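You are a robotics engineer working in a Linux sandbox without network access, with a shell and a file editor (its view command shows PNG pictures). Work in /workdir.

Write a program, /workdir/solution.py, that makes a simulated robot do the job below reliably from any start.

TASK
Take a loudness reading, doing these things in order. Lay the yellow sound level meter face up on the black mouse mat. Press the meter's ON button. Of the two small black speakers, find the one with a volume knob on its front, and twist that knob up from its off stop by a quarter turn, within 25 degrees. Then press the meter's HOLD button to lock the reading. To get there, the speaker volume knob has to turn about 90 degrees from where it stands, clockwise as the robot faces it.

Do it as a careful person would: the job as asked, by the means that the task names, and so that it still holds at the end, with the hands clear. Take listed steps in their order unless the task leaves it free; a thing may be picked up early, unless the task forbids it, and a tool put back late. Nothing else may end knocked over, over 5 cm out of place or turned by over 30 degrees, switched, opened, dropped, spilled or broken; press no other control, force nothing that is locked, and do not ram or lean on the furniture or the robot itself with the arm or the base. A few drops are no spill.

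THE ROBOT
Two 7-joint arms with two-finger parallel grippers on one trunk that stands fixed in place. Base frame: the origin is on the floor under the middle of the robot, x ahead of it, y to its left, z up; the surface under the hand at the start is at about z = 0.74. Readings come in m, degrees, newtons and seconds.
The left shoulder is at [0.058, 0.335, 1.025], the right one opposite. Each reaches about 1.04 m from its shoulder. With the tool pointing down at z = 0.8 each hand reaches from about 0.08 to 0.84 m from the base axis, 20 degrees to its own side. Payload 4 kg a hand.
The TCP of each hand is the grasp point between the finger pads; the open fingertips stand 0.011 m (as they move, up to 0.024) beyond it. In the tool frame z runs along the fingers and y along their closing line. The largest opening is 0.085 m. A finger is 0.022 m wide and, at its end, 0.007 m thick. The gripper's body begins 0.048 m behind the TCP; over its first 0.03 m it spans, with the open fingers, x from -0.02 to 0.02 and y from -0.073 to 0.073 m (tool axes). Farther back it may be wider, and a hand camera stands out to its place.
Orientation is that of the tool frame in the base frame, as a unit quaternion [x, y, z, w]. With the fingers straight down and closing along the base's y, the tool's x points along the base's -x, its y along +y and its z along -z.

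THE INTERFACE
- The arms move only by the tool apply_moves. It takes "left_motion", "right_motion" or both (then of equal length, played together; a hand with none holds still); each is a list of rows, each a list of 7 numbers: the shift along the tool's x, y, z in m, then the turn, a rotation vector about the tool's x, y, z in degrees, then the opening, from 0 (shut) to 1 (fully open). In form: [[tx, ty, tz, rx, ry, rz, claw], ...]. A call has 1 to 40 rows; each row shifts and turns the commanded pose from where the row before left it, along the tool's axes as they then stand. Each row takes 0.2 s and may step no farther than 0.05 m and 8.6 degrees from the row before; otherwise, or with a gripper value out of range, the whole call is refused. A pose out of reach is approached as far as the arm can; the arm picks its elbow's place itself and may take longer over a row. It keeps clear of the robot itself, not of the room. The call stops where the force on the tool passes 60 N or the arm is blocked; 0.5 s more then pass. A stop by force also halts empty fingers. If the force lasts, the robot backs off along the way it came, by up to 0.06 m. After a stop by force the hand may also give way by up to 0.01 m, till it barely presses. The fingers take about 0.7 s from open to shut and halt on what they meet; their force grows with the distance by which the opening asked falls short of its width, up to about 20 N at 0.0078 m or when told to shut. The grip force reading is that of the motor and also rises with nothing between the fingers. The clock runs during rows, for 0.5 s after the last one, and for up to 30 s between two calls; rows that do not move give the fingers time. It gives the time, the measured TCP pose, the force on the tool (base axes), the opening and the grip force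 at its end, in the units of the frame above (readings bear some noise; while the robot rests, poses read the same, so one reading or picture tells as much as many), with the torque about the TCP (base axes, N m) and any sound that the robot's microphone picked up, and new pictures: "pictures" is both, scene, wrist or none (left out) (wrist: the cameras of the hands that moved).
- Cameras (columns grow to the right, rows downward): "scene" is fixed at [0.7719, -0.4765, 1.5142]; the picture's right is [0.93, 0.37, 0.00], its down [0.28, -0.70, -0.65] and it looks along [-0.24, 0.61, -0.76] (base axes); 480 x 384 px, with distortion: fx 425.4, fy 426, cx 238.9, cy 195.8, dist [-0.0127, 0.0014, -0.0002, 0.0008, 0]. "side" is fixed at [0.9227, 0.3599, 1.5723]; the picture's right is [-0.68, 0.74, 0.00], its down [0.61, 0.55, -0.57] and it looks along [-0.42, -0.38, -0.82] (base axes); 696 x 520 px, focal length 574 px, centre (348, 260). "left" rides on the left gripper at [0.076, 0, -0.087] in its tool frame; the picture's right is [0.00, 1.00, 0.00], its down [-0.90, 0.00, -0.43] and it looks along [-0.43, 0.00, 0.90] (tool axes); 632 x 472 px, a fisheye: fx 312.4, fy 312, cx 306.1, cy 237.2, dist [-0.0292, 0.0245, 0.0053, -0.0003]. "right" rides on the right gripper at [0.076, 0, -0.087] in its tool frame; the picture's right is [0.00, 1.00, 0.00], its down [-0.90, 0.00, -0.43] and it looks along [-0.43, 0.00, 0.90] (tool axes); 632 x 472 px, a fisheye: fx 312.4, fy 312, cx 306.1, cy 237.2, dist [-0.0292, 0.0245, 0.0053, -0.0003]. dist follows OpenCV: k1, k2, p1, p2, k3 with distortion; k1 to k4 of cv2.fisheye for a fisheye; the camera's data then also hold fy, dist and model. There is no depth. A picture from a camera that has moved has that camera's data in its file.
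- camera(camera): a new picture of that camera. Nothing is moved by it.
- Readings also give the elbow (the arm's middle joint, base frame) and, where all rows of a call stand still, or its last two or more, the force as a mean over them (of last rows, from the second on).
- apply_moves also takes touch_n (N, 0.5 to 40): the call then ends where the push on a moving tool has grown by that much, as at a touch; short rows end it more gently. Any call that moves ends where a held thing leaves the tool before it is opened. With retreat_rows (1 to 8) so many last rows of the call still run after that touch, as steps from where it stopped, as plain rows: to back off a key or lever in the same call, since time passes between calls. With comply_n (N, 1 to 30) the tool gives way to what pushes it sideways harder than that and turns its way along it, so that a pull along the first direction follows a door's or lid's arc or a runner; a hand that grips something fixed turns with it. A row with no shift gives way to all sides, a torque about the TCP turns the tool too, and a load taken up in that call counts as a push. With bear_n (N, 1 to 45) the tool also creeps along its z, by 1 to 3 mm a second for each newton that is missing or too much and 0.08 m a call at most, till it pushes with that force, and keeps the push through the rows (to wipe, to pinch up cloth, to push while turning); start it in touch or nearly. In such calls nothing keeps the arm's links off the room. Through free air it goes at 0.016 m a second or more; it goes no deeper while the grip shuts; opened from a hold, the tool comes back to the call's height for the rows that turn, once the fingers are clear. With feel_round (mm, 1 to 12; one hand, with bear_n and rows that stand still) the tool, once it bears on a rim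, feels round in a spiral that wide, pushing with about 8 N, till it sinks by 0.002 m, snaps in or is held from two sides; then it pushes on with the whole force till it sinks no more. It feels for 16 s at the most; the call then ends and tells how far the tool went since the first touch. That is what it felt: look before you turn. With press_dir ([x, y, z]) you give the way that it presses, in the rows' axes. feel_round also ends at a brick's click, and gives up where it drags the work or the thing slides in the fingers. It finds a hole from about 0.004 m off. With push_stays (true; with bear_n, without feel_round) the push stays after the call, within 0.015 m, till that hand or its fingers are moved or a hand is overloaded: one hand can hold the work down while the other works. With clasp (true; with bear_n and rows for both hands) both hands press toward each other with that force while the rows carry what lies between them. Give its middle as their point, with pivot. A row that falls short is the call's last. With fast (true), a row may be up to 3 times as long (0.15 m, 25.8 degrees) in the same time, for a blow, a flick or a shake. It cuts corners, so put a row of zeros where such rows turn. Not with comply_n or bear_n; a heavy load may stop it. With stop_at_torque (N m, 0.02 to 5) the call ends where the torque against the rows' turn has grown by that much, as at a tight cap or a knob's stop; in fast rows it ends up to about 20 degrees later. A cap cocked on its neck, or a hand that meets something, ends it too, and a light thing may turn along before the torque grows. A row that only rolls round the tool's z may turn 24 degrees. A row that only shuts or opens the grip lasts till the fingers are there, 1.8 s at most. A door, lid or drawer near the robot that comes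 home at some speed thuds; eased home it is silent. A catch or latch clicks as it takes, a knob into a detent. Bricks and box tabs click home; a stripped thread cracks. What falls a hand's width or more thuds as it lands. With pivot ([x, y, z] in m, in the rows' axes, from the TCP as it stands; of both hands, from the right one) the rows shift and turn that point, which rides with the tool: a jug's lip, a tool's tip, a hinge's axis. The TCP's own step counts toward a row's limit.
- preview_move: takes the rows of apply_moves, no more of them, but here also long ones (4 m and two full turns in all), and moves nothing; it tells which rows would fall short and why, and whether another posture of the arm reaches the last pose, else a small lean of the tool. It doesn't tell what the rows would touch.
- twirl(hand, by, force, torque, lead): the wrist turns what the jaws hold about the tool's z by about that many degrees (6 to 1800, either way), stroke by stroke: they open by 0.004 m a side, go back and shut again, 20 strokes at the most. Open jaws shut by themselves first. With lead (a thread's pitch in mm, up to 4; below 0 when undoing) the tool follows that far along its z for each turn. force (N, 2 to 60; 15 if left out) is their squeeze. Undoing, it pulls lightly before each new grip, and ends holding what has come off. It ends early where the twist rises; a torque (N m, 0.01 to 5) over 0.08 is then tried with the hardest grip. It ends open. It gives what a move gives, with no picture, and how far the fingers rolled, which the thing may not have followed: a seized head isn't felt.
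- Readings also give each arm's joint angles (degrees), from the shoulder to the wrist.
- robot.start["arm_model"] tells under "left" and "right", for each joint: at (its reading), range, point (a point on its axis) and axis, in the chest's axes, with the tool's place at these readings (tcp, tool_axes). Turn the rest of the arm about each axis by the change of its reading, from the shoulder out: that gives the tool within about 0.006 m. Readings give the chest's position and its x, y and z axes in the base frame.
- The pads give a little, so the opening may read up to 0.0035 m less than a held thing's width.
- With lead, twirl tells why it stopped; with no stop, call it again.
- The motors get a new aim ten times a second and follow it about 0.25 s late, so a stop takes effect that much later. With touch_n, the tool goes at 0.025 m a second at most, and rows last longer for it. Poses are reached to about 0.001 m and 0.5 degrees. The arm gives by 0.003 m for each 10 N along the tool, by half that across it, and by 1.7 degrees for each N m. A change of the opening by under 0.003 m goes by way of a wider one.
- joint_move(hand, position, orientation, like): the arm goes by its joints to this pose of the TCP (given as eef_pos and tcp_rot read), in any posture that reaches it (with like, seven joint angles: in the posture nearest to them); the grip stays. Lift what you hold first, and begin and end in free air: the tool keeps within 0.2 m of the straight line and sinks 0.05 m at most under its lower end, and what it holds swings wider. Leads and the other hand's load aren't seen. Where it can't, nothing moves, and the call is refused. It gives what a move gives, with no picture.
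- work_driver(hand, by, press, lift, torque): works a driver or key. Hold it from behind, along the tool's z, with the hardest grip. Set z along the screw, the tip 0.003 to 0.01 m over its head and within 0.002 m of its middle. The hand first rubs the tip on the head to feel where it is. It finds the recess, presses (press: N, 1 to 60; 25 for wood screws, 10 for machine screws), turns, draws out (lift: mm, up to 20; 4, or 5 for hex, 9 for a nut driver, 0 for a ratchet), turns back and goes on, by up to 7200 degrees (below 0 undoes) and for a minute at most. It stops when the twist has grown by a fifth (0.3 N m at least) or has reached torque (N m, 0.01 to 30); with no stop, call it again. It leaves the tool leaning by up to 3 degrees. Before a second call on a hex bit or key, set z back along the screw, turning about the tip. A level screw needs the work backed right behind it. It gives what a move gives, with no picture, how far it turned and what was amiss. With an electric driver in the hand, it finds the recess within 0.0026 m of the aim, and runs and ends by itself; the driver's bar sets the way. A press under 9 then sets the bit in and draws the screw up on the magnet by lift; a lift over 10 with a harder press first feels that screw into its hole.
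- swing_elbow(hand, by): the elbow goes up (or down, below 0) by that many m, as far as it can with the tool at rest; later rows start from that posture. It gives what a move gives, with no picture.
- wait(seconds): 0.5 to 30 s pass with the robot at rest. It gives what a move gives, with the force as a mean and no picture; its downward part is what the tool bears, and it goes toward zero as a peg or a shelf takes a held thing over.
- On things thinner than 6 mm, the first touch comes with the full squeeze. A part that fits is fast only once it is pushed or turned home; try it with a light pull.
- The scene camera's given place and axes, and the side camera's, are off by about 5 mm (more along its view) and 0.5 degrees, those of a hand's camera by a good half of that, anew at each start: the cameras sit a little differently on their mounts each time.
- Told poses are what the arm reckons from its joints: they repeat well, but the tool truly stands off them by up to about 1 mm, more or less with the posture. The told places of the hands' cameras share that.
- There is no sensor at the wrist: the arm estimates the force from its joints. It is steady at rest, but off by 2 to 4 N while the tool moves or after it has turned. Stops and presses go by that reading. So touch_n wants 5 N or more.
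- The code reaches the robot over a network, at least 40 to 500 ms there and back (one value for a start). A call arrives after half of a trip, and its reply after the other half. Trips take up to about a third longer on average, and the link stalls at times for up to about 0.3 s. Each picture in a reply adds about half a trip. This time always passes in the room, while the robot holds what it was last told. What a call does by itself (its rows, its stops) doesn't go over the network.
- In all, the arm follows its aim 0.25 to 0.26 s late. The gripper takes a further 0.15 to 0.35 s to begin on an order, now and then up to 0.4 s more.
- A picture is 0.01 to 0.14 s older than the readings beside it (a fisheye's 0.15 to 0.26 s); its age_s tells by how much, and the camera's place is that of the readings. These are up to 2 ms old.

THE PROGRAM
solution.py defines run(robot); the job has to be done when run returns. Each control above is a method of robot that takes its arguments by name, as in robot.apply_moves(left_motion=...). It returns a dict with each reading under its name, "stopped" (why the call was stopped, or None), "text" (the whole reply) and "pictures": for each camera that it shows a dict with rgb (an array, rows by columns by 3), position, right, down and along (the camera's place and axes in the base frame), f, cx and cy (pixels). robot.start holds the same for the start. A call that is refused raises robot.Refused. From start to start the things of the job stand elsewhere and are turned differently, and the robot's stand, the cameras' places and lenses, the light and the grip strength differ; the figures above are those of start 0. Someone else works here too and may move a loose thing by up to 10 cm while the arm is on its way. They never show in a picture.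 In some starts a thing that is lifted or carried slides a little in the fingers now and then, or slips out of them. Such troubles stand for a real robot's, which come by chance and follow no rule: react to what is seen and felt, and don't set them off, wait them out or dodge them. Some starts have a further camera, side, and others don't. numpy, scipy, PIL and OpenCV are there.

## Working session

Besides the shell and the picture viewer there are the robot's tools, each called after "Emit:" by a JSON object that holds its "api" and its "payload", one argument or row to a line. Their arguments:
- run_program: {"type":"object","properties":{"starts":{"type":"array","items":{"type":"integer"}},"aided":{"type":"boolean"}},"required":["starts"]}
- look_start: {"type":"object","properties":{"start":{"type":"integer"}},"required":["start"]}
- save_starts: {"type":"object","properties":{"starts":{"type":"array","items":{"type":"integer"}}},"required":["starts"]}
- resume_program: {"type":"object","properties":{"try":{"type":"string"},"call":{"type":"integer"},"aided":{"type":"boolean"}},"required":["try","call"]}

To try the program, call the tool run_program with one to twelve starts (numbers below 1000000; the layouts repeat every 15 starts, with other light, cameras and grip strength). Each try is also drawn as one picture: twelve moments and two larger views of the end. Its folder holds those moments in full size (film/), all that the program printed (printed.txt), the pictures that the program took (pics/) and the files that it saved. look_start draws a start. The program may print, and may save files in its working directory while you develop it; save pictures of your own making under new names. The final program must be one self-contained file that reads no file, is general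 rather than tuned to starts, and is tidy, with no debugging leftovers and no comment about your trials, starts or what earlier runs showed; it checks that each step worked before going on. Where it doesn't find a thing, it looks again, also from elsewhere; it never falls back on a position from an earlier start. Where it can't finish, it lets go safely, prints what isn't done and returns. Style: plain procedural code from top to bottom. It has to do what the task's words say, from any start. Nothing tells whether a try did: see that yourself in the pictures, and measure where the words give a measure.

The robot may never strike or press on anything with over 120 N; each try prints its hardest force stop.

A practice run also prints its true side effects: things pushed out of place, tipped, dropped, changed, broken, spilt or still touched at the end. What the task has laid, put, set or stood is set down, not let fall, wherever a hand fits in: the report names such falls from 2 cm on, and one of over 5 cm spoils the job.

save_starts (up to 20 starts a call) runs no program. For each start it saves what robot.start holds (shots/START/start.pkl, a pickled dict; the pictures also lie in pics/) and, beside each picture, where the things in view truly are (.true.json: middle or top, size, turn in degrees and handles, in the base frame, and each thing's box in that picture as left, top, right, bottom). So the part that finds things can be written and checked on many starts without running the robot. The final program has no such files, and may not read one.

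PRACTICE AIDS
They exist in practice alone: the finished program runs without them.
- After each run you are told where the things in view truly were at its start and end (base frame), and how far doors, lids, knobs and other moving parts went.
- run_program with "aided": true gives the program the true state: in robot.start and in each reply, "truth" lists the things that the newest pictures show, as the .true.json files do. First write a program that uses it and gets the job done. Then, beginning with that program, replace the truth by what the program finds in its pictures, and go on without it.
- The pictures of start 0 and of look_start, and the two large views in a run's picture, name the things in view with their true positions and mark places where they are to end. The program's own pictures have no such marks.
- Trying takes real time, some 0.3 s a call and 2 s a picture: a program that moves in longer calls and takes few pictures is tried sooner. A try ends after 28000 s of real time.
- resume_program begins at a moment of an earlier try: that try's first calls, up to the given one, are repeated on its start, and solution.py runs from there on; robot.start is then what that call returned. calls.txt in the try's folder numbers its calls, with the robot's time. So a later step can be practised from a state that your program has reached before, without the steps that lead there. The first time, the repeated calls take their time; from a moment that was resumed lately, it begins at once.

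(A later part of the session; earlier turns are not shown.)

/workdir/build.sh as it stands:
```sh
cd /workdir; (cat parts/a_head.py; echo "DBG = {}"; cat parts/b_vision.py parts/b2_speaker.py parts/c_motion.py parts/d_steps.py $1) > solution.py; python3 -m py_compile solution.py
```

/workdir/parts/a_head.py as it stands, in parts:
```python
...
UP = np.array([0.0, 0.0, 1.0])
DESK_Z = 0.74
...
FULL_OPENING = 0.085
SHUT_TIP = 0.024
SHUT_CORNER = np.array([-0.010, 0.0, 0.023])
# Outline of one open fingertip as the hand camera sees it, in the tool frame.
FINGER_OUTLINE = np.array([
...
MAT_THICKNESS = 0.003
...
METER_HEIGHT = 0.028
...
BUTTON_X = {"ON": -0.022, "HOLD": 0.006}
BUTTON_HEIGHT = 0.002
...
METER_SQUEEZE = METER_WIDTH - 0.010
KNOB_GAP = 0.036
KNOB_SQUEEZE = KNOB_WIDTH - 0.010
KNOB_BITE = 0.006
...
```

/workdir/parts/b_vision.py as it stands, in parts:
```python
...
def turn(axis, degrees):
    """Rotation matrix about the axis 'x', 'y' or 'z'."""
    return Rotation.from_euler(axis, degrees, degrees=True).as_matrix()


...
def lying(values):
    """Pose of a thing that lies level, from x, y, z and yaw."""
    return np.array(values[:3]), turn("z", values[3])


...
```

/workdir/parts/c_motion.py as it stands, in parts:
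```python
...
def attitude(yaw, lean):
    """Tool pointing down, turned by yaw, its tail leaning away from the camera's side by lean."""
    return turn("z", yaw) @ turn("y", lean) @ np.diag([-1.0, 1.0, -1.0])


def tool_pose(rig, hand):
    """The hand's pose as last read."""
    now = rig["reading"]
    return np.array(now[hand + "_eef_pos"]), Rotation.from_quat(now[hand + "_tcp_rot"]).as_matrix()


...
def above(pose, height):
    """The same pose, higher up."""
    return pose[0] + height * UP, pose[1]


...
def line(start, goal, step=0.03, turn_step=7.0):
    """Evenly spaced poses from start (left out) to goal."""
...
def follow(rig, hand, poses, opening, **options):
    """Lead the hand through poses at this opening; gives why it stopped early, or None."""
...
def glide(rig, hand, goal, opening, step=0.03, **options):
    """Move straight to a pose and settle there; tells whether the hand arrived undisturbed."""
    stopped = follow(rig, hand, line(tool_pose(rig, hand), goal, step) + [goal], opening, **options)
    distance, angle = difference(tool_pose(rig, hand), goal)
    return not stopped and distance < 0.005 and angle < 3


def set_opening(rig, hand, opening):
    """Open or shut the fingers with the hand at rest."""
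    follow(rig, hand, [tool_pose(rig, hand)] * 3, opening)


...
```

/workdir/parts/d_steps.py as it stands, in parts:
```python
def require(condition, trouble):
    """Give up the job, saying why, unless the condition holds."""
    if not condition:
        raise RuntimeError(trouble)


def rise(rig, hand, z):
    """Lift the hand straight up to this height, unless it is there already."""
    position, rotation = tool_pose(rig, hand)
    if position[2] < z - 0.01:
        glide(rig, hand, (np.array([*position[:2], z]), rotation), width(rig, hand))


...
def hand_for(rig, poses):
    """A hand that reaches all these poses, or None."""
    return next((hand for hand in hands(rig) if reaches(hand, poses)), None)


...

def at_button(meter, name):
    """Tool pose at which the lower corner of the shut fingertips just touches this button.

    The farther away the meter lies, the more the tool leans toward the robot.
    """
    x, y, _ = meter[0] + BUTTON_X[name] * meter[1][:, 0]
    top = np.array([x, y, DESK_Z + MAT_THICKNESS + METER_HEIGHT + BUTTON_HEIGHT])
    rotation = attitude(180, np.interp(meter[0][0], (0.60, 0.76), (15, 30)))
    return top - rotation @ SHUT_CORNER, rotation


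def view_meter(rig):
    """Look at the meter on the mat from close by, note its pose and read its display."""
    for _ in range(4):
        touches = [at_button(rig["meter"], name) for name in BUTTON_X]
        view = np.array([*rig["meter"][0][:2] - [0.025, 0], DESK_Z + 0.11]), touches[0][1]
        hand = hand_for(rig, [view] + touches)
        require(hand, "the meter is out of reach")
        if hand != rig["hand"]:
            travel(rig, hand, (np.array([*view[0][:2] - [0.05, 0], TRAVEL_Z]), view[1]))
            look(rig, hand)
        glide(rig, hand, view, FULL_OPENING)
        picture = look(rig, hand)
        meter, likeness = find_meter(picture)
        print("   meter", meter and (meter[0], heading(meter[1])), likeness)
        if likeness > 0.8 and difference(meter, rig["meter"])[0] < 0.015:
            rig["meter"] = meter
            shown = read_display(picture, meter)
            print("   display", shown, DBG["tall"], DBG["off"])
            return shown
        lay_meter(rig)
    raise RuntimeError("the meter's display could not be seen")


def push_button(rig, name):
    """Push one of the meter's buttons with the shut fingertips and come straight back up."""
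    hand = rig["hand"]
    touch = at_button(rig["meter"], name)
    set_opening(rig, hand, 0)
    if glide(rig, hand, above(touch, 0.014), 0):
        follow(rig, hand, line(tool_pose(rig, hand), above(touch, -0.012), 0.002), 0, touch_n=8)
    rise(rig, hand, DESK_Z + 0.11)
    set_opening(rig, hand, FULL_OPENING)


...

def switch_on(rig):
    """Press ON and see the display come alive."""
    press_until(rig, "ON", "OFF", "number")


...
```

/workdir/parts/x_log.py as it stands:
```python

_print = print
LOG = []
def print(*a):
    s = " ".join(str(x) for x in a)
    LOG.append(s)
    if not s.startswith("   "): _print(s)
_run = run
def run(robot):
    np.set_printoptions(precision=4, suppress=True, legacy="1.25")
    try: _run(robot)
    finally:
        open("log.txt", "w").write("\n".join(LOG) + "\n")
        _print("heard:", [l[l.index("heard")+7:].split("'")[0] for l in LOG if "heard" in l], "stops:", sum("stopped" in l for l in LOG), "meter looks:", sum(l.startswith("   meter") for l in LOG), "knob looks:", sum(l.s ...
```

View /workdir/v/a.png

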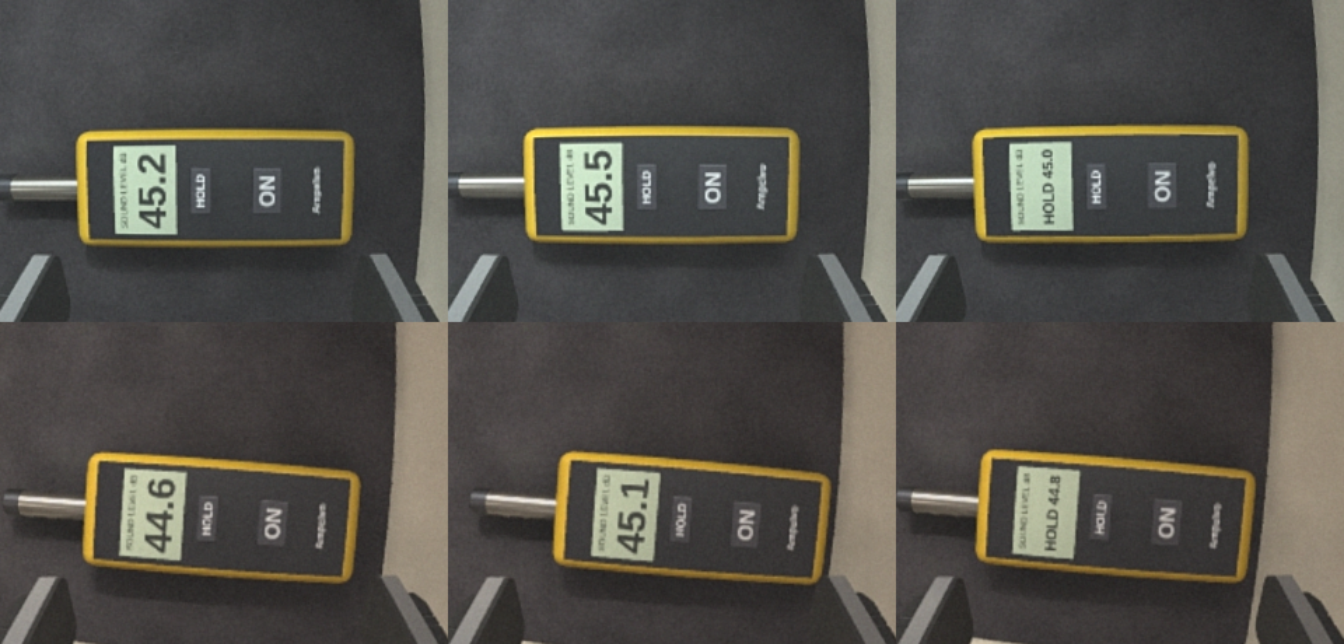

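```bash
cd /workdir && cat > parts/x_exp.py <<'E'

def trace(*a): pass
_print=print
def print(*a,**k):
    if not str(a[0]).startswith("   "): _print(*a,**k)
def heard(rig):
    return sum(l.count("click") for l in rig["reading"]["text"].split("\n") if "heard" in l)
def run(robot):
    rig = {"robot": robot, "reading": robot.wait(seconds=0.5), "hand": "left", "holding": False,
           "mounts": {"left":(np.array([0.0763,0.0005,-0.085]),1.0)}, "mat": lying([0.74,-0.068,0.743,176]), "meter": lying([0.6885,-0.0884,0.7695,85.7]),"fixed cameras":["scene"]}
    hand="left"
    last=view_meter(rig)
    V={"along":(attitude(86,22),[-0.010,0,0.023],0),
       "corner":(attitude(176,22)@turn("x",15),None,0),
       "diag":(attitude(135,25),[-0.010,0,0.023],0),
       "cornerdiag":(attitude(135,25)@turn("x",-12),None,0),
       "one":(attitude(176,22),[-0.010,0.0135,0.023],0.02)}
    for name,(R,c,op) in V.items():
      out=[]
      if c is None: c=[-0.010,0.006*(1 if R[2,1]<0 else -1),0.023]
      for k in range(6):
        position, rotation = rig["meter"]
        top=position + BUTTON_X["ON"] * rotation[:, 0]; top[2]=DESK_Z + MAT_THICKNESS + METER_HEIGHT + BUTTON_HEIGHT
        touch = (top-R@c, R)
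        set_opening(rig, hand, op)
        glide(rig, hand, above(touch, 0.04), op)
        glide(rig, hand, above(touch, 0.014), op)
        follow(rig, hand, line(tool_pose(rig, hand), above(touch, -0.012), 0.002), op, touch_n=8)
        n=heard(rig); dz=tool_pose(rig,hand)[0][2]-touch[0][2]
        rise(rig, hand, DESK_Z + 0.11)
        m=heard(rig)
        set_opening(rig, hand, FULL_OPENING)
        now=view_meter(rig)
        out.append(f"{n}+{m} {'T' if now!=last else '-'} dz{dz*1e3:.1f} mv{np.linalg.norm(rig['meter'][0]-position)*1e3:.1f}"); last=now
      print(name,out)
E
sh build.sh parts/x_exp.py
```

```text
(no output)
```

Emit:
{"api": "resume_program", "payload": {
  "try": "006_start1",
  "call": 39
}}

```text
start 1: the program ran to its end; ended at 540 s after 243 calls; force stops 0; side effects: none; picture: runs/015_start1/film.png
truly, at the start (base frame, m): sound level meter middle [0.306, -0.153, 0.754], turned 2.0 degrees; mouse mat middle [0.74, -0.069, 0.743], turned 175.0 degrees; meter power button middle [0.308, -0.197, 0.769], slid to -0.0 (shut 0.0, open 0.001); speaker volume knob middle [0.973, 0.002, 0.782], turned to 0.0 degrees (shut 0.0, open 270.0); meter hold button middle [0.307, -0.169, 0.769], slid to -0.0 (shut 0.0, open 0.001); computer mouse middle [0.4, -0.4, 0.759], turned -90.0 degrees; blue usb stick middle [0.565, -0.225, 0.744], turned 10.0 degrees; player volume knob middle [0.68, -0.306, 0.759], turned to 200.0 degrees (shut 0.0, open 270.0); play button middle [0.684, -0.278, 0.755], slid to -0.0 (shut 0.0, open 0.001); keyboard middle [0.615, 0.4, 0.753], turned -88.0 degrees; music player middle [0.71, -0.29, 0.747], turned -90.0 degrees; earbud cord middle [0.79, 0.154, 0.743]; yellow patch lead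 middle [0.707, -0.493, 0.743]; right earbud middle [0.805, 0.105, 0.752], turned -90.0 degrees; player lead mini plug middle [0.764, -0.274, 0.747], turned -90.0 degrees; left earbud middle [0.852, 0.203, 0.753], turned -90.0 degrees
truly, at the end (base frame, m): sound level meter middle [0.673, -0.071, 0.757], turned -8.0 degrees; mouse mat middle [0.742, -0.071, 0.742], turned 175.0 degrees; meter power button middle [0.666, -0.115, 0.773], slid to -0.0 (shut 0.0, open 0.001); speaker volume knob middle [0.973, 0.002, 0.782], turned to 0.0 degrees (shut 0.0, open 270.0); meter hold button middle [0.67, -0.087, 0.773], slid to -0.0 (shut 0.0, open 0.001); blue usb stick middle [0.565, -0.225, 0.744], turned 10.0 degrees; play button middle [0.684, -0.278, 0.755], slid to -0.0 (shut 0.0, open 0.001); music player middle [0.71, -0.29, 0.747], turned -90.0 degrees; player volume knob middle [0.68, -0.306, 0.759], turned to 200.0 degrees (shut 0.0, open 270.0); computer mouse middle [0.4, -0.4, 0.759], turned -90.0 degrees; player lead mini plug middle [0.764, -0.274, 0.747], turned -90.0 degrees; player lead middle [0.87, -0.176, 0.742]; right earbud middle [0.805, 0.105, 0.752], turned -90.0 degrees; player lead jack plug middle [0.914, -0.115, 0.745], turned 0.0 degrees; charging plug middle [0.801, -0.324, 0.743], turned 95.0 degrees; earbud cord middle [0.79, 0.154, 0.743]
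truly, parts that move: meter power button slides from 0 (shut) to 1 (open) mm: -0 at the start, -0 to 1.2 on the way, -0 at the end; speaker volume knob turns from 0 (shut) to 270 (open) degrees: 0 at the start, 0 to 0 on the way, 0 at the end; meter hold button slides from 0 (shut) to 1 (open) mm: -0 at the start, -0 to 0.6 on the way, -0 at the end; player volume knob turns from 0 (shut) to 270 (open) degrees: 200 at the start, 200 to 200 on the way, 200 at the end; play button slides from 0 (shut) to 1 (open) mm: -0 at the start, -0 to -0 on the way, -0 at the end; lamp button slides from 0 (shut) to 1 (open) mm: -0 at the start, -0 to -0 on the way, -0 at the end
along ['4+0 - dz1.1 mv1.8', '2+0 - dz1.6 mv0.1', '2+0 T dz1.2 mv1.0', '4+2 - dz1.3 mv2.2', '3+0 T dz1.2 mv0.5', '4+0 T dz1.1 mv1.6']
corner ['1+0 T dz0.1 mv1.3', '4+0 - dz0.3 mv1.8', '1+0 T dz0.2 mv0.6', '2+0 - dz-0.1 mv1.1', '2+0 - dz0.0 mv0.6', '2+0 - dz0.4 mv1.4']
diag ['3+0 T dz1.2 mv0.4', '4+3 - dz1.4 mv0.9', '4+0 - dz1.1 mv1.5', '2+0 - dz1.1 mv0.7', '1+0 T dz1.1 mv0.3', '1+0 T dz1.0 mv0.4']
cornerdiag ['2+0 - dz0.5 mv1.7', '1+0 T dz0.3 mv0.7', '1+0 T dz0.3 mv0.4', '2+0 T dz0.3 mv0.9', '1+0 T dz0.2 mv0.5', '2+0 T dz0.2 mv1.0']
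one ['4+0 T dz1.6 mv0.6', '2+0 T dz1.7 mv0.3', '3+0 - dz2.2 mv0.1', '4+0 T dz1.7 mv0.5', '3+0 T dz1.7 mv0.5', '3+0 T dz1.8 mv0.7']
```

```bash
cd /workdir && python3 - <<'E'
s=open('parts/x_exp.py').read()
s=s[:s.index("    V={")]+'''    V={"step":(attitude(176,22),[-0.010,0,0.023],0),
       "stepcorner":(attitude(150,25)@turn("x",-10),None,0),
       "tapcorner":(attitude(150,25)@turn("x",-10),None,0)}
    for name,(R,c,op) in V.items():
      out=[]
      if c is None: c=[-0.010,0.006*(1 if R[2,1]<0 else -1),0.023]
      for k in range(8):
        position, rotation = rig["meter"]
        top=position + BUTTON_X["ON"] * rotation[:, 0]; top[2]=DESK_Z + MAT_THICKNESS + METER_HEIGHT + BUTTON_HEIGHT
        touch = (top-R@c, R)
        set_opening(rig, hand, op)
        glide(rig, hand, above(touch, 0.006), op)
        if name.startswith("step"):
            for i in range(20):
                rig["reading"]=robot.apply_moves(left_motion=[[*(R.T@(-0.0006*UP)).tolist(),0,0,0,0]])
                if heard(rig): break
        else:
            i=0
            follow(rig, hand, [above(touch,-0.001),above(touch,0.02)], op)
        n=heard(rig); dz=tool_pose(rig,hand)[0][2]-touch[0][2]
        rise(rig, hand, DESK_Z + 0.11)
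        m=heard(rig)
        set_opening(rig, hand, FULL_OPENING)
        now=view_meter(rig)
        out.append(f"{n}+{m} {'T' if now!=last else '-'} i{i} dz{dz*1e3:.1f} mv{np.linalg.norm(rig['meter'][0]-position)*1e3:.1f}"); last=now
      print(name,out)
'''
open('parts/x_exp.py','w').write(s)
E
sh build.sh parts/x_exp.py
```

```text
(no output)
```

Emit:
{"api": "resume_program", "payload": {
  "try": "006_start1",
  "call": 39
}}

```text
start 1: the program ran to its end; ended at 455 s after 291 calls; force stops 0; side effects: none; picture: runs/016_start1/film.png
truly, at the start (base frame, m): sound level meter middle [0.306, -0.153, 0.754], turned 2.0 degrees; mouse mat middle [0.74, -0.069, 0.743], turned 175.0 degrees; meter power button middle [0.308, -0.197, 0.769], slid to -0.0 (shut 0.0, open 0.001); speaker volume knob middle [0.973, 0.002, 0.782], turned to 0.0 degrees (shut 0.0, open 270.0); meter hold button middle [0.307, -0.169, 0.769], slid to -0.0 (shut 0.0, open 0.001); computer mouse middle [0.4, -0.4, 0.759], turned -90.0 degrees; blue usb stick middle [0.565, -0.225, 0.744], turned 10.0 degrees; player volume knob middle [0.68, -0.306, 0.759], turned to 200.0 degrees (shut 0.0, open 270.0); play button middle [0.684, -0.278, 0.755], slid to -0.0 (shut 0.0, open 0.001); keyboard middle [0.615, 0.4, 0.753], turned -88.0 degrees; music player middle [0.71, -0.29, 0.747], turned -90.0 degrees; earbud cord middle [0.79, 0.154, 0.743]; yellow patch lead middle [0.707, -0.493, 0.743]; right earbud middle [0.805, 0.105, 0.752], turned -90.0 degrees; player lead mini plug middle [0.764, -0.274, 0.747], turned -90.0 degrees; left earbud middle [0.852, 0.203, 0.753], turned -90.0 degrees
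truly, at the end (base frame, m): sound level meter middle [0.677, -0.065, 0.758], turned -7.0 degrees; mouse mat middle [0.74, -0.069, 0.743], turned 175.0 degrees; meter power button middle [0.672, -0.109, 0.773], slid to -0.0 (shut 0.0, open 0.001); speaker volume knob middle [0.973, 0.002, 0.782], turned to 0.0 degrees (shut 0.0, open 270.0); meter hold button middle [0.675, -0.081, 0.773], slid to -0.0 (shut 0.0, open 0.001); blue usb stick middle [0.565, -0.225, 0.744], turned 10.0 degrees; play button middle [0.684, -0.278, 0.755], slid to -0.0 (shut 0.0, open 0.001); music player middle [0.71, -0.29, 0.747], turned -90.0 degrees; computer mouse middle [0.4, -0.4, 0.759], turned -90.0 degrees; player volume knob middle [0.68, -0.306, 0.759], turned to 200.0 degrees (shut 0.0, open 270.0); player lead mini plug middle [0.764, -0.274, 0.747], turned -90.0 degrees; player lead middle [0.87, -0.176, 0.742]; right earbud middle [0.805, 0.105, 0.752], turned -90.0 degrees; player lead jack plug middle [0.914, -0.115, 0.745], turned 0.0 degrees; earbud cord middle [0.79, 0.154, 0.743]; charging plug middle [0.801, -0.324, 0.743], turned 95.0 degrees
truly, parts that move: meter power button slides from 0 (shut) to 1 (open) mm: -0 at the start, -0 to 1.2 on the way, -0 at the end; speaker volume knob turns from 0 (shut) to 270 (open) degrees: 0 at the start, 0 to 0 on the way, 0 at the end; meter hold button slides from 0 (shut) to 1 (open) mm: -0 at the start, -0 to -0 on the way, -0 at the end; player volume knob turns from 0 (shut) to 270 (open) degrees: 200 at the start, 200 to 200 on the way, 200 at the end; play button slides from 0 (shut) to 1 (open) mm: -0 at the start, -0 to -0 on the way, -0 at the end; lamp button slides from 0 (shut) to 1 (open) mm: -0 at the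 start, -0 to -0 on the way, -0 at the end
step ['1+0 T i6 dz2.6 mv1.8', '3+4 - i6 dz1.6 mv1.0', '1+0 - i6 dz2.0 mv0.6', '1+0 - i6 dz2.2 mv1.5', '1+0 T i9 dz1.0 mv0.5', '4+2 - i8 dz1.4 mv2.1', '1+0 T i8 dz1.2 mv0.5', '3+1 T i7 dz1.0 mv1.0']
stepcorner ['1+0 - i10 dz0.6 mv0.4', '1+0 - i6 dz1.5 mv1.1', '1+0 - i9 dz0.8 mv0.6', '1+0 - i6 dz1.9 mv0.9', '1+0 T i9 dz1.0 mv0.8', '1+1 - i7 dz1.3 mv1.3', '1+0 - i8 dz1.3 mv0.5', '1+0 T i9 dz0.4 mv1.4']
tapcorner ['0+0 - i0 dz19.1 mv0.2', '1+0 T i0 dz19.4 mv0.7', '1+0 T i0 dz18.7 mv0.5', '0+0 - i0 dz19.7 mv0.2', '0+0 - i0 dz19.5 mv0.2', '1+0 T i0 dz19.6 mv0.4', '1+0 T i0 dz19.3 mv0.6', '2+0 T i0 dz19.5 mv0.3']
```

```bash
cd /workdir && python3 - <<'E'
s=open('parts/x_exp.py').read()
s=s[:s.index("    V={")]+'''    V={"flat":(attitude(180,22),[-0.010,0,0.023],0),
       "corner":(attitude(180,22)@turn("x",-10),None,0)}
    for name,(R,c,op) in V.items():
      out=[]
      if c is None: c=[-0.010,0.006*(1 if R[2,1]<0 else -1),0.023]
      for k in range(12):
        position, rotation = rig["meter"]
        top=position + BUTTON_X["ON"] * rotation[:, 0]; top[2]=DESK_Z + MAT_THICKNESS + METER_HEIGHT + BUTTON_HEIGHT
        touch = (top-R@c, R)
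        set_opening(rig, hand, op)
        for i in range(8):
            glide(rig, hand, above(touch, 0.008), op)
            follow(rig, hand, [above(touch,0.001-0.001*i),above(touch,0.025)], op)
            if heard(rig): break
        n=heard(rig)
        rise(rig, hand, DESK_Z + 0.11)
        set_opening(rig, hand, FULL_OPENING)
        now=view_meter(rig)
        out.append(f"{n}{'T' if now!=last else '-'} i{i} mv{np.linalg.norm(rig['meter'][0]-position)*1e3:.1f}"); last=now
      print(name,out)
'''
open('parts/x_exp.py','w').write(s)
E
sh build.sh parts/x_exp.py
```

```text
(no output)
```

Emit:
{"api": "resume_program", "payload": {
  "try": "006_start1",
  "call": 39
}}

```text
start 1: the program ran to its end; ended at 434 s after 247 calls; force stops 0; side effects: none; picture: runs/017_start1/film.png
truly, at the start (base frame, m): sound level meter middle [0.306, -0.153, 0.754], turned 2.0 degrees; mouse mat middle [0.74, -0.069, 0.743], turned 175.0 degrees; meter power button middle [0.308, -0.197, 0.769], slid to -0.0 (shut 0.0, open 0.001); speaker volume knob middle [0.973, 0.002, 0.782], turned to 0.0 degrees (shut 0.0, open 270.0); meter hold button middle [0.307, -0.169, 0.769], slid to -0.0 (shut 0.0, open 0.001); computer mouse middle [0.4, -0.4, 0.759], turned -90.0 degrees; blue usb stick middle [0.565, -0.225, 0.744], turned 10.0 degrees; player volume knob middle [0.68, -0.306, 0.759], turned to 200.0 degrees (shut 0.0, open 270.0); play button middle [0.684, -0.278, 0.755], slid to -0.0 (shut 0.0, open 0.001); keyboard middle [0.615, 0.4, 0.753], turned -88.0 degrees; music player middle [0.71, -0.29, 0.747], turned -90.0 degrees; earbud cord middle [0.79, 0.154, 0.743]; yellow patch lead middle [0.707, -0.493, 0.743]; right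 earbud middle [0.805, 0.105, 0.752], turned -90.0 degrees; player lead mini plug middle [0.764, -0.274, 0.747], turned -90.0 degrees; left earbud middle [0.852, 0.203, 0.753], turned -90.0 degrees
truly, at the end (base frame, m): sound level meter middle [0.683, -0.062, 0.758], turned -4.0 degrees; mouse mat middle [0.739, -0.067, 0.743], turned 176.0 degrees; meter power button middle [0.68, -0.106, 0.773], slid to -0.0 (shut 0.0, open 0.001); speaker volume knob middle [0.973, 0.002, 0.782], turned to 0.0 degrees (shut 0.0, open 270.0); meter hold button middle [0.682, -0.079, 0.773], slid to -0.0 (shut 0.0, open 0.001); blue usb stick middle [0.565, -0.225, 0.744], turned 10.0 degrees; play button middle [0.684, -0.278, 0.755], slid to -0.0 (shut 0.0, open 0.001); music player middle [0.71, -0.29, 0.747], turned -90.0 degrees; computer mouse middle [0.4, -0.4, 0.759], turned -90.0 degrees; player volume knob middle [0.68, -0.306, 0.759], turned to 200.0 degrees (shut 0.0, open 270.0); player lead mini plug middle [0.764, -0.274, 0.747], turned -90.0 degrees; player lead middle [0.87, -0.176, 0.742]; right earbud middle [0.805, 0.105, 0.752], turned -90.0 degrees; player lead jack plug middle [0.914, -0.115, 0.745], turned 0.0 degrees; earbud cord middle [0.79, 0.154, 0.743]; charging plug middle [0.801, -0.324, 0.743], turned 95.0 degrees
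truly, parts that move: meter power button slides from 0 (shut) to 1 (open) mm: -0 at the start, -0 to -0 on the way, -0 at the end; speaker volume knob turns from 0 (shut) to 270 (open) degrees: 0 at the start, 0 to 0 on the way, 0 at the end; meter hold button slides from 0 (shut) to 1 (open) mm: -0 at the start, -0 to -0 on the way, -0 at the end; player volume knob turns from 0 (shut) to 270 (open) degrees: 200 at the start, 200 to 200 on the way, 200 at the end; play button slides from 0 (shut) to 1 (open) mm: -0 at the start, -0 to -0 on the way, -0 at the end; lamp button slides from 0 (shut) to 1 (open) mm: -0 at the start, -0 to -0 on the way, -0 at the end
flat ['1- i1 mv1.5', '2T i1 mv0.5', '2- i2 mv0.6', '1- i2 mv0.5', '2T i2 mv0.8', '1- i1 mv1.0', '1- i1 mv0.3', '1- i1 mv1.0', '1T i1 mv0.3', '1- i2 mv0.6', '1T i2 mv1.0', '1- i0 mv0.5']
corner ['1T i2 mv1.0', '1T i2 mv0.4', '1T i2 mv0.7', '1- i1 mv0.6', '1T i3 mv0.3', '1T i1 mv0.9', '1- i3 mv0.4', '1- i2 mv1.2', '1- i1 mv0.5', '1T i2 mv1.0', '1T i1 mv1.1', '1- i2 mv0.3']
```

```bash
cd /workdir && python3 - <<'E'
s=open('parts/x_exp.py').read()
s=s[:s.index("    V={")]+'''    R=attitude(180,22)@turn("x",-10); op=0
    c=[-0.010,0.006*(1 if R[2,1]<0 else -1),0.023]
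    print(R[2,1],c)
    for depth in (0.002,0.0035,0.005):
      out=[]
      for k in range(N):
        position, rotation = rig["meter"]
        top=position + BUTTON_X["ON"] * rotation[:, 0]; top[2]=DESK_Z + MAT_THICKNESS + METER_HEIGHT + BUTTON_HEIGHT
        touch = (top-R@c, R)
        set_opening(rig, hand, op)
        glide(rig, hand, above(touch, 0.008), op)
        follow(rig, hand, [above(touch,-depth),above(touch,0.025)], op)
        n=heard(rig)
        rise(rig, hand, DESK_Z + 0.11)
        set_opening(rig, hand, FULL_OPENING)
        now=view_meter(rig)
        out.append(f"{n}{'T' if now!=last else '-'} mv{np.linalg.norm(rig['meter'][0]-position)*1e3:.1f}"); last=now
      print(depth,out)
N=10
'''
open('parts/x_exp.py','w').write(s)
E
sh build.sh parts/x_exp.py; grep -n "" runs/014_start24/calls.txt | sed -n 26,36p; grep mount runs/014_start24/log.txt | tail -1
```

```text
26:26 58.9 s apply_moves
27:27 60.8 s apply_moves
28:28 67.4 s joint_move
29:29 68.7 s apply_moves
30:30 68.8 s camera
31:31 74.0 s apply_moves
32:32 74.1 s camera
33:33 77.9 s apply_moves
34:34 79.2 s apply_moves
35:35 82.0 s apply_moves
36:36 83.3 s apply_moves
   mount left [ 75.1   2.7 -86.5] 0.9841269841269841
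```

Emit:
{"api": "resume_program", "payload": {
  "try": "006_start1",
  "call": 39
}}

```text
start 1: the program ran to its end; ended at 403 s after 213 calls; force stops 0; side effects: none; picture: runs/018_start1/film.png
truly, at the start (base frame, m): sound level meter middle [0.306, -0.153, 0.754], turned 2.0 degrees; mouse mat middle [0.74, -0.069, 0.743], turned 175.0 degrees; meter power button middle [0.308, -0.197, 0.769], slid to -0.0 (shut 0.0, open 0.001); speaker volume knob middle [0.973, 0.002, 0.782], turned to 0.0 degrees (shut 0.0, open 270.0); meter hold button middle [0.307, -0.169, 0.769], slid to -0.0 (shut 0.0, open 0.001); computer mouse middle [0.4, -0.4, 0.759], turned -90.0 degrees; blue usb stick middle [0.565, -0.225, 0.744], turned 10.0 degrees; player volume knob middle [0.68, -0.306, 0.759], turned to 200.0 degrees (shut 0.0, open 270.0); play button middle [0.684, -0.278, 0.755], slid to -0.0 (shut 0.0, open 0.001); keyboard middle [0.615, 0.4, 0.753], turned -88.0 degrees; music player middle [0.71, -0.29, 0.747], turned -90.0 degrees; earbud cord middle [0.79, 0.154, 0.743]; yellow patch lead middle [0.707, -0.493, 0.743]; right earbud middle [0.805, 0.105, 0.752], turned -90.0 degrees; player lead mini plug middle [0.764, -0.274, 0.747], turned -90.0 degrees; left earbud middle [0.852, 0.203, 0.753], turned -90.0 degrees
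truly, at the end (base frame, m): sound level meter middle [0.683, -0.063, 0.758], turned -4.0 degrees; mouse mat middle [0.74, -0.068, 0.742], turned 175.0 degrees; meter power button middle [0.68, -0.107, 0.773], slid to -0.0 (shut 0.0, open 0.001); speaker volume knob middle [0.973, 0.002, 0.782], turned to 0.0 degrees (shut 0.0, open 270.0); meter hold button middle [0.682, -0.079, 0.773], slid to -0.0 (shut 0.0, open 0.001); blue usb stick middle [0.565, -0.225, 0.744], turned 10.0 degrees; play button middle [0.684, -0.278, 0.755], slid to -0.0 (shut 0.0, open 0.001); music player middle [0.71, -0.29, 0.747], turned -90.0 degrees; computer mouse middle [0.4, -0.4, 0.759], turned -90.0 degrees; player volume knob middle [0.68, -0.306, 0.759], turned to 200.0 degrees (shut 0.0, open 270.0); player lead mini plug middle [0.764, -0.274, 0.747], turned -90.0 degrees; player lead middle [0.87, -0.176, 0.742]; right earbud middle [0.805, 0.105, 0.752], turned -90.0 degrees; player lead jack plug middle [0.914, -0.115, 0.745], turned 0.0 degrees; earbud cord middle [0.79, 0.154, 0.743]; charging plug middle [0.801, -0.324, 0.743], turned 95.0 degrees
truly, parts that move: meter power button slides from 0 (shut) to 1 (open) mm: -0 at the start, -0 to -0 on the way, -0 at the end; speaker volume knob turns from 0 (shut) to 270 (open) degrees: 0 at the start, 0 to 0 on the way, 0 at the end; meter hold button slides from 0 (shut) to 1 (open) mm: -0 at the start, -0 to -0 on the way, -0 at the end; player volume knob turns from 0 (shut) to 270 (open) degrees: 200 at the start, 200 to 200 on the way, 200 at the end; play button slides from 0 (shut) to 1 (open) mm: -0 at the start, -0 to -0 on the way, -0 at the end; lamp button slides from 0 (shut) to 1 (open) mm: -0 at the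 start, -0 to -0 on the way, -0 at the end
0.1610037867077228 [-0.01, -0.006, 0.023]
0.002 ['1T mv1.4', '1T mv0.2', '1- mv0.6', '1T mv0.4', '1T mv0.3', '1T mv0.8', '1- mv0.4', '1T mv0.4', '1T mv0.3', '1T mv0.3']
0.0035 ['2T mv0.8', '2T mv0.6', '1T mv0.2', '1T mv0.7', '1T mv0.1', '2T mv1.1', '2T mv1.1', '1T mv0.5', '2T mv1.3', '1T mv0.6']
0.005 ['1T mv0.6', '1T mv0.9', '1T mv1.3', '1T mv0.3', '1T mv0.4', '1T mv0.4', '1T mv0.2', '1T mv0.2', '1T mv0.3', '2T mv1.3']
```

```bash
cd /workdir && python3 - <<'E'
a=open('parts/a_head.py').read()
a=a.replace("SHUT_CORNER = np.array([-0.010, 0.0, 0.023])\n","SHUT_CORNER = np.array([-0.010, -0.006, 0.023])\n")
a=a.replace("KNOB_GAP = 0.036\n","TAP_DEPTH = 0.0045\nKNOB_GAP = 0.036\n")
open('parts/a_head.py','w').write(a)
d=open('parts/d_steps.py').read()
old=d[d.index("def at_button("):d.index("def view_meter(")]
d=d.replace(old,'''def over_meter(meter):
    """Tool pose for reading the meter; the farther away it lies, the more the tool leans back."""
    x, y, _ = meter[0]
    return np.array([x - 0.025, y, DESK_Z + 0.11]), attitude(180, np.interp(x, (0.60, 0.76), (15, 30)))


def at_button(meter, name):
    """Tool pose at which one corner of the shut fingertips just touches the middle of this button."""
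    x, y, _ = meter[0] + BUTTON_X[name] * meter[1][:, 0]
    top = np.array([x, y, DESK_Z + MAT_THICKNESS + METER_HEIGHT + BUTTON_HEIGHT])
    rotation = over_meter(meter)[1] @ turn("x", -10)
    return top - rotation @ SHUT_CORNER, rotation


''')
d=d.replace("""        touches = [at_button(rig["meter"], name) for name in BUTTON_X]
        view = np.array([*rig["meter"][0][:2] - [0.025, 0], DESK_Z + 0.11]), touches[0][1]
        hand = hand_for(rig, [view] + touches)
""","""        view = over_meter(rig["meter"])
        hand = hand_for(rig, [view] + [at_button(rig["meter"], name) for name in BUTTON_X])
""")
old=d[d.index("def push_button("):d.index("def switch_on(")]
d=d.replace(old,'''def tap_button(rig, name, depth):
    """Push one of the meter's buttons down and let it go at once, so that it switches only once."""
    hand = rig["hand"]
    touch = at_button(rig["meter"], name)
    set_opening(rig, hand, 0)
    if glide(rig, hand, above(touch, 0.025), 0) and glide(rig, hand, above(touch, 0.008), 0):
        follow(rig, hand, [above(touch, -depth), above(touch, 0.025)], 0)
    rise(rig, hand, DESK_Z + 0.11)
    set_opening(rig, hand, FULL_OPENING)


def press_until(rig, name, before, after):
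    """Press a button while the display shows before, a little deeper each time, until it shows after."""
    shown = view_meter(rig)
    for attempt in range(6):
        if shown != before:
            break
        tap_button(rig, name, TAP_DEPTH + 0.0006 * attempt)
        shown = view_meter(rig)
    require(shown == after, f"the display shows {shown} where it should show {after}")


''')
open('parts/d_steps.py','w').write(d)
E
sh build.sh parts/x_log.py; python3 t5.py | grep -v "{}"
```

```text
14 ('r', 20.0, -90, 'r') {('none', False): 11}
```

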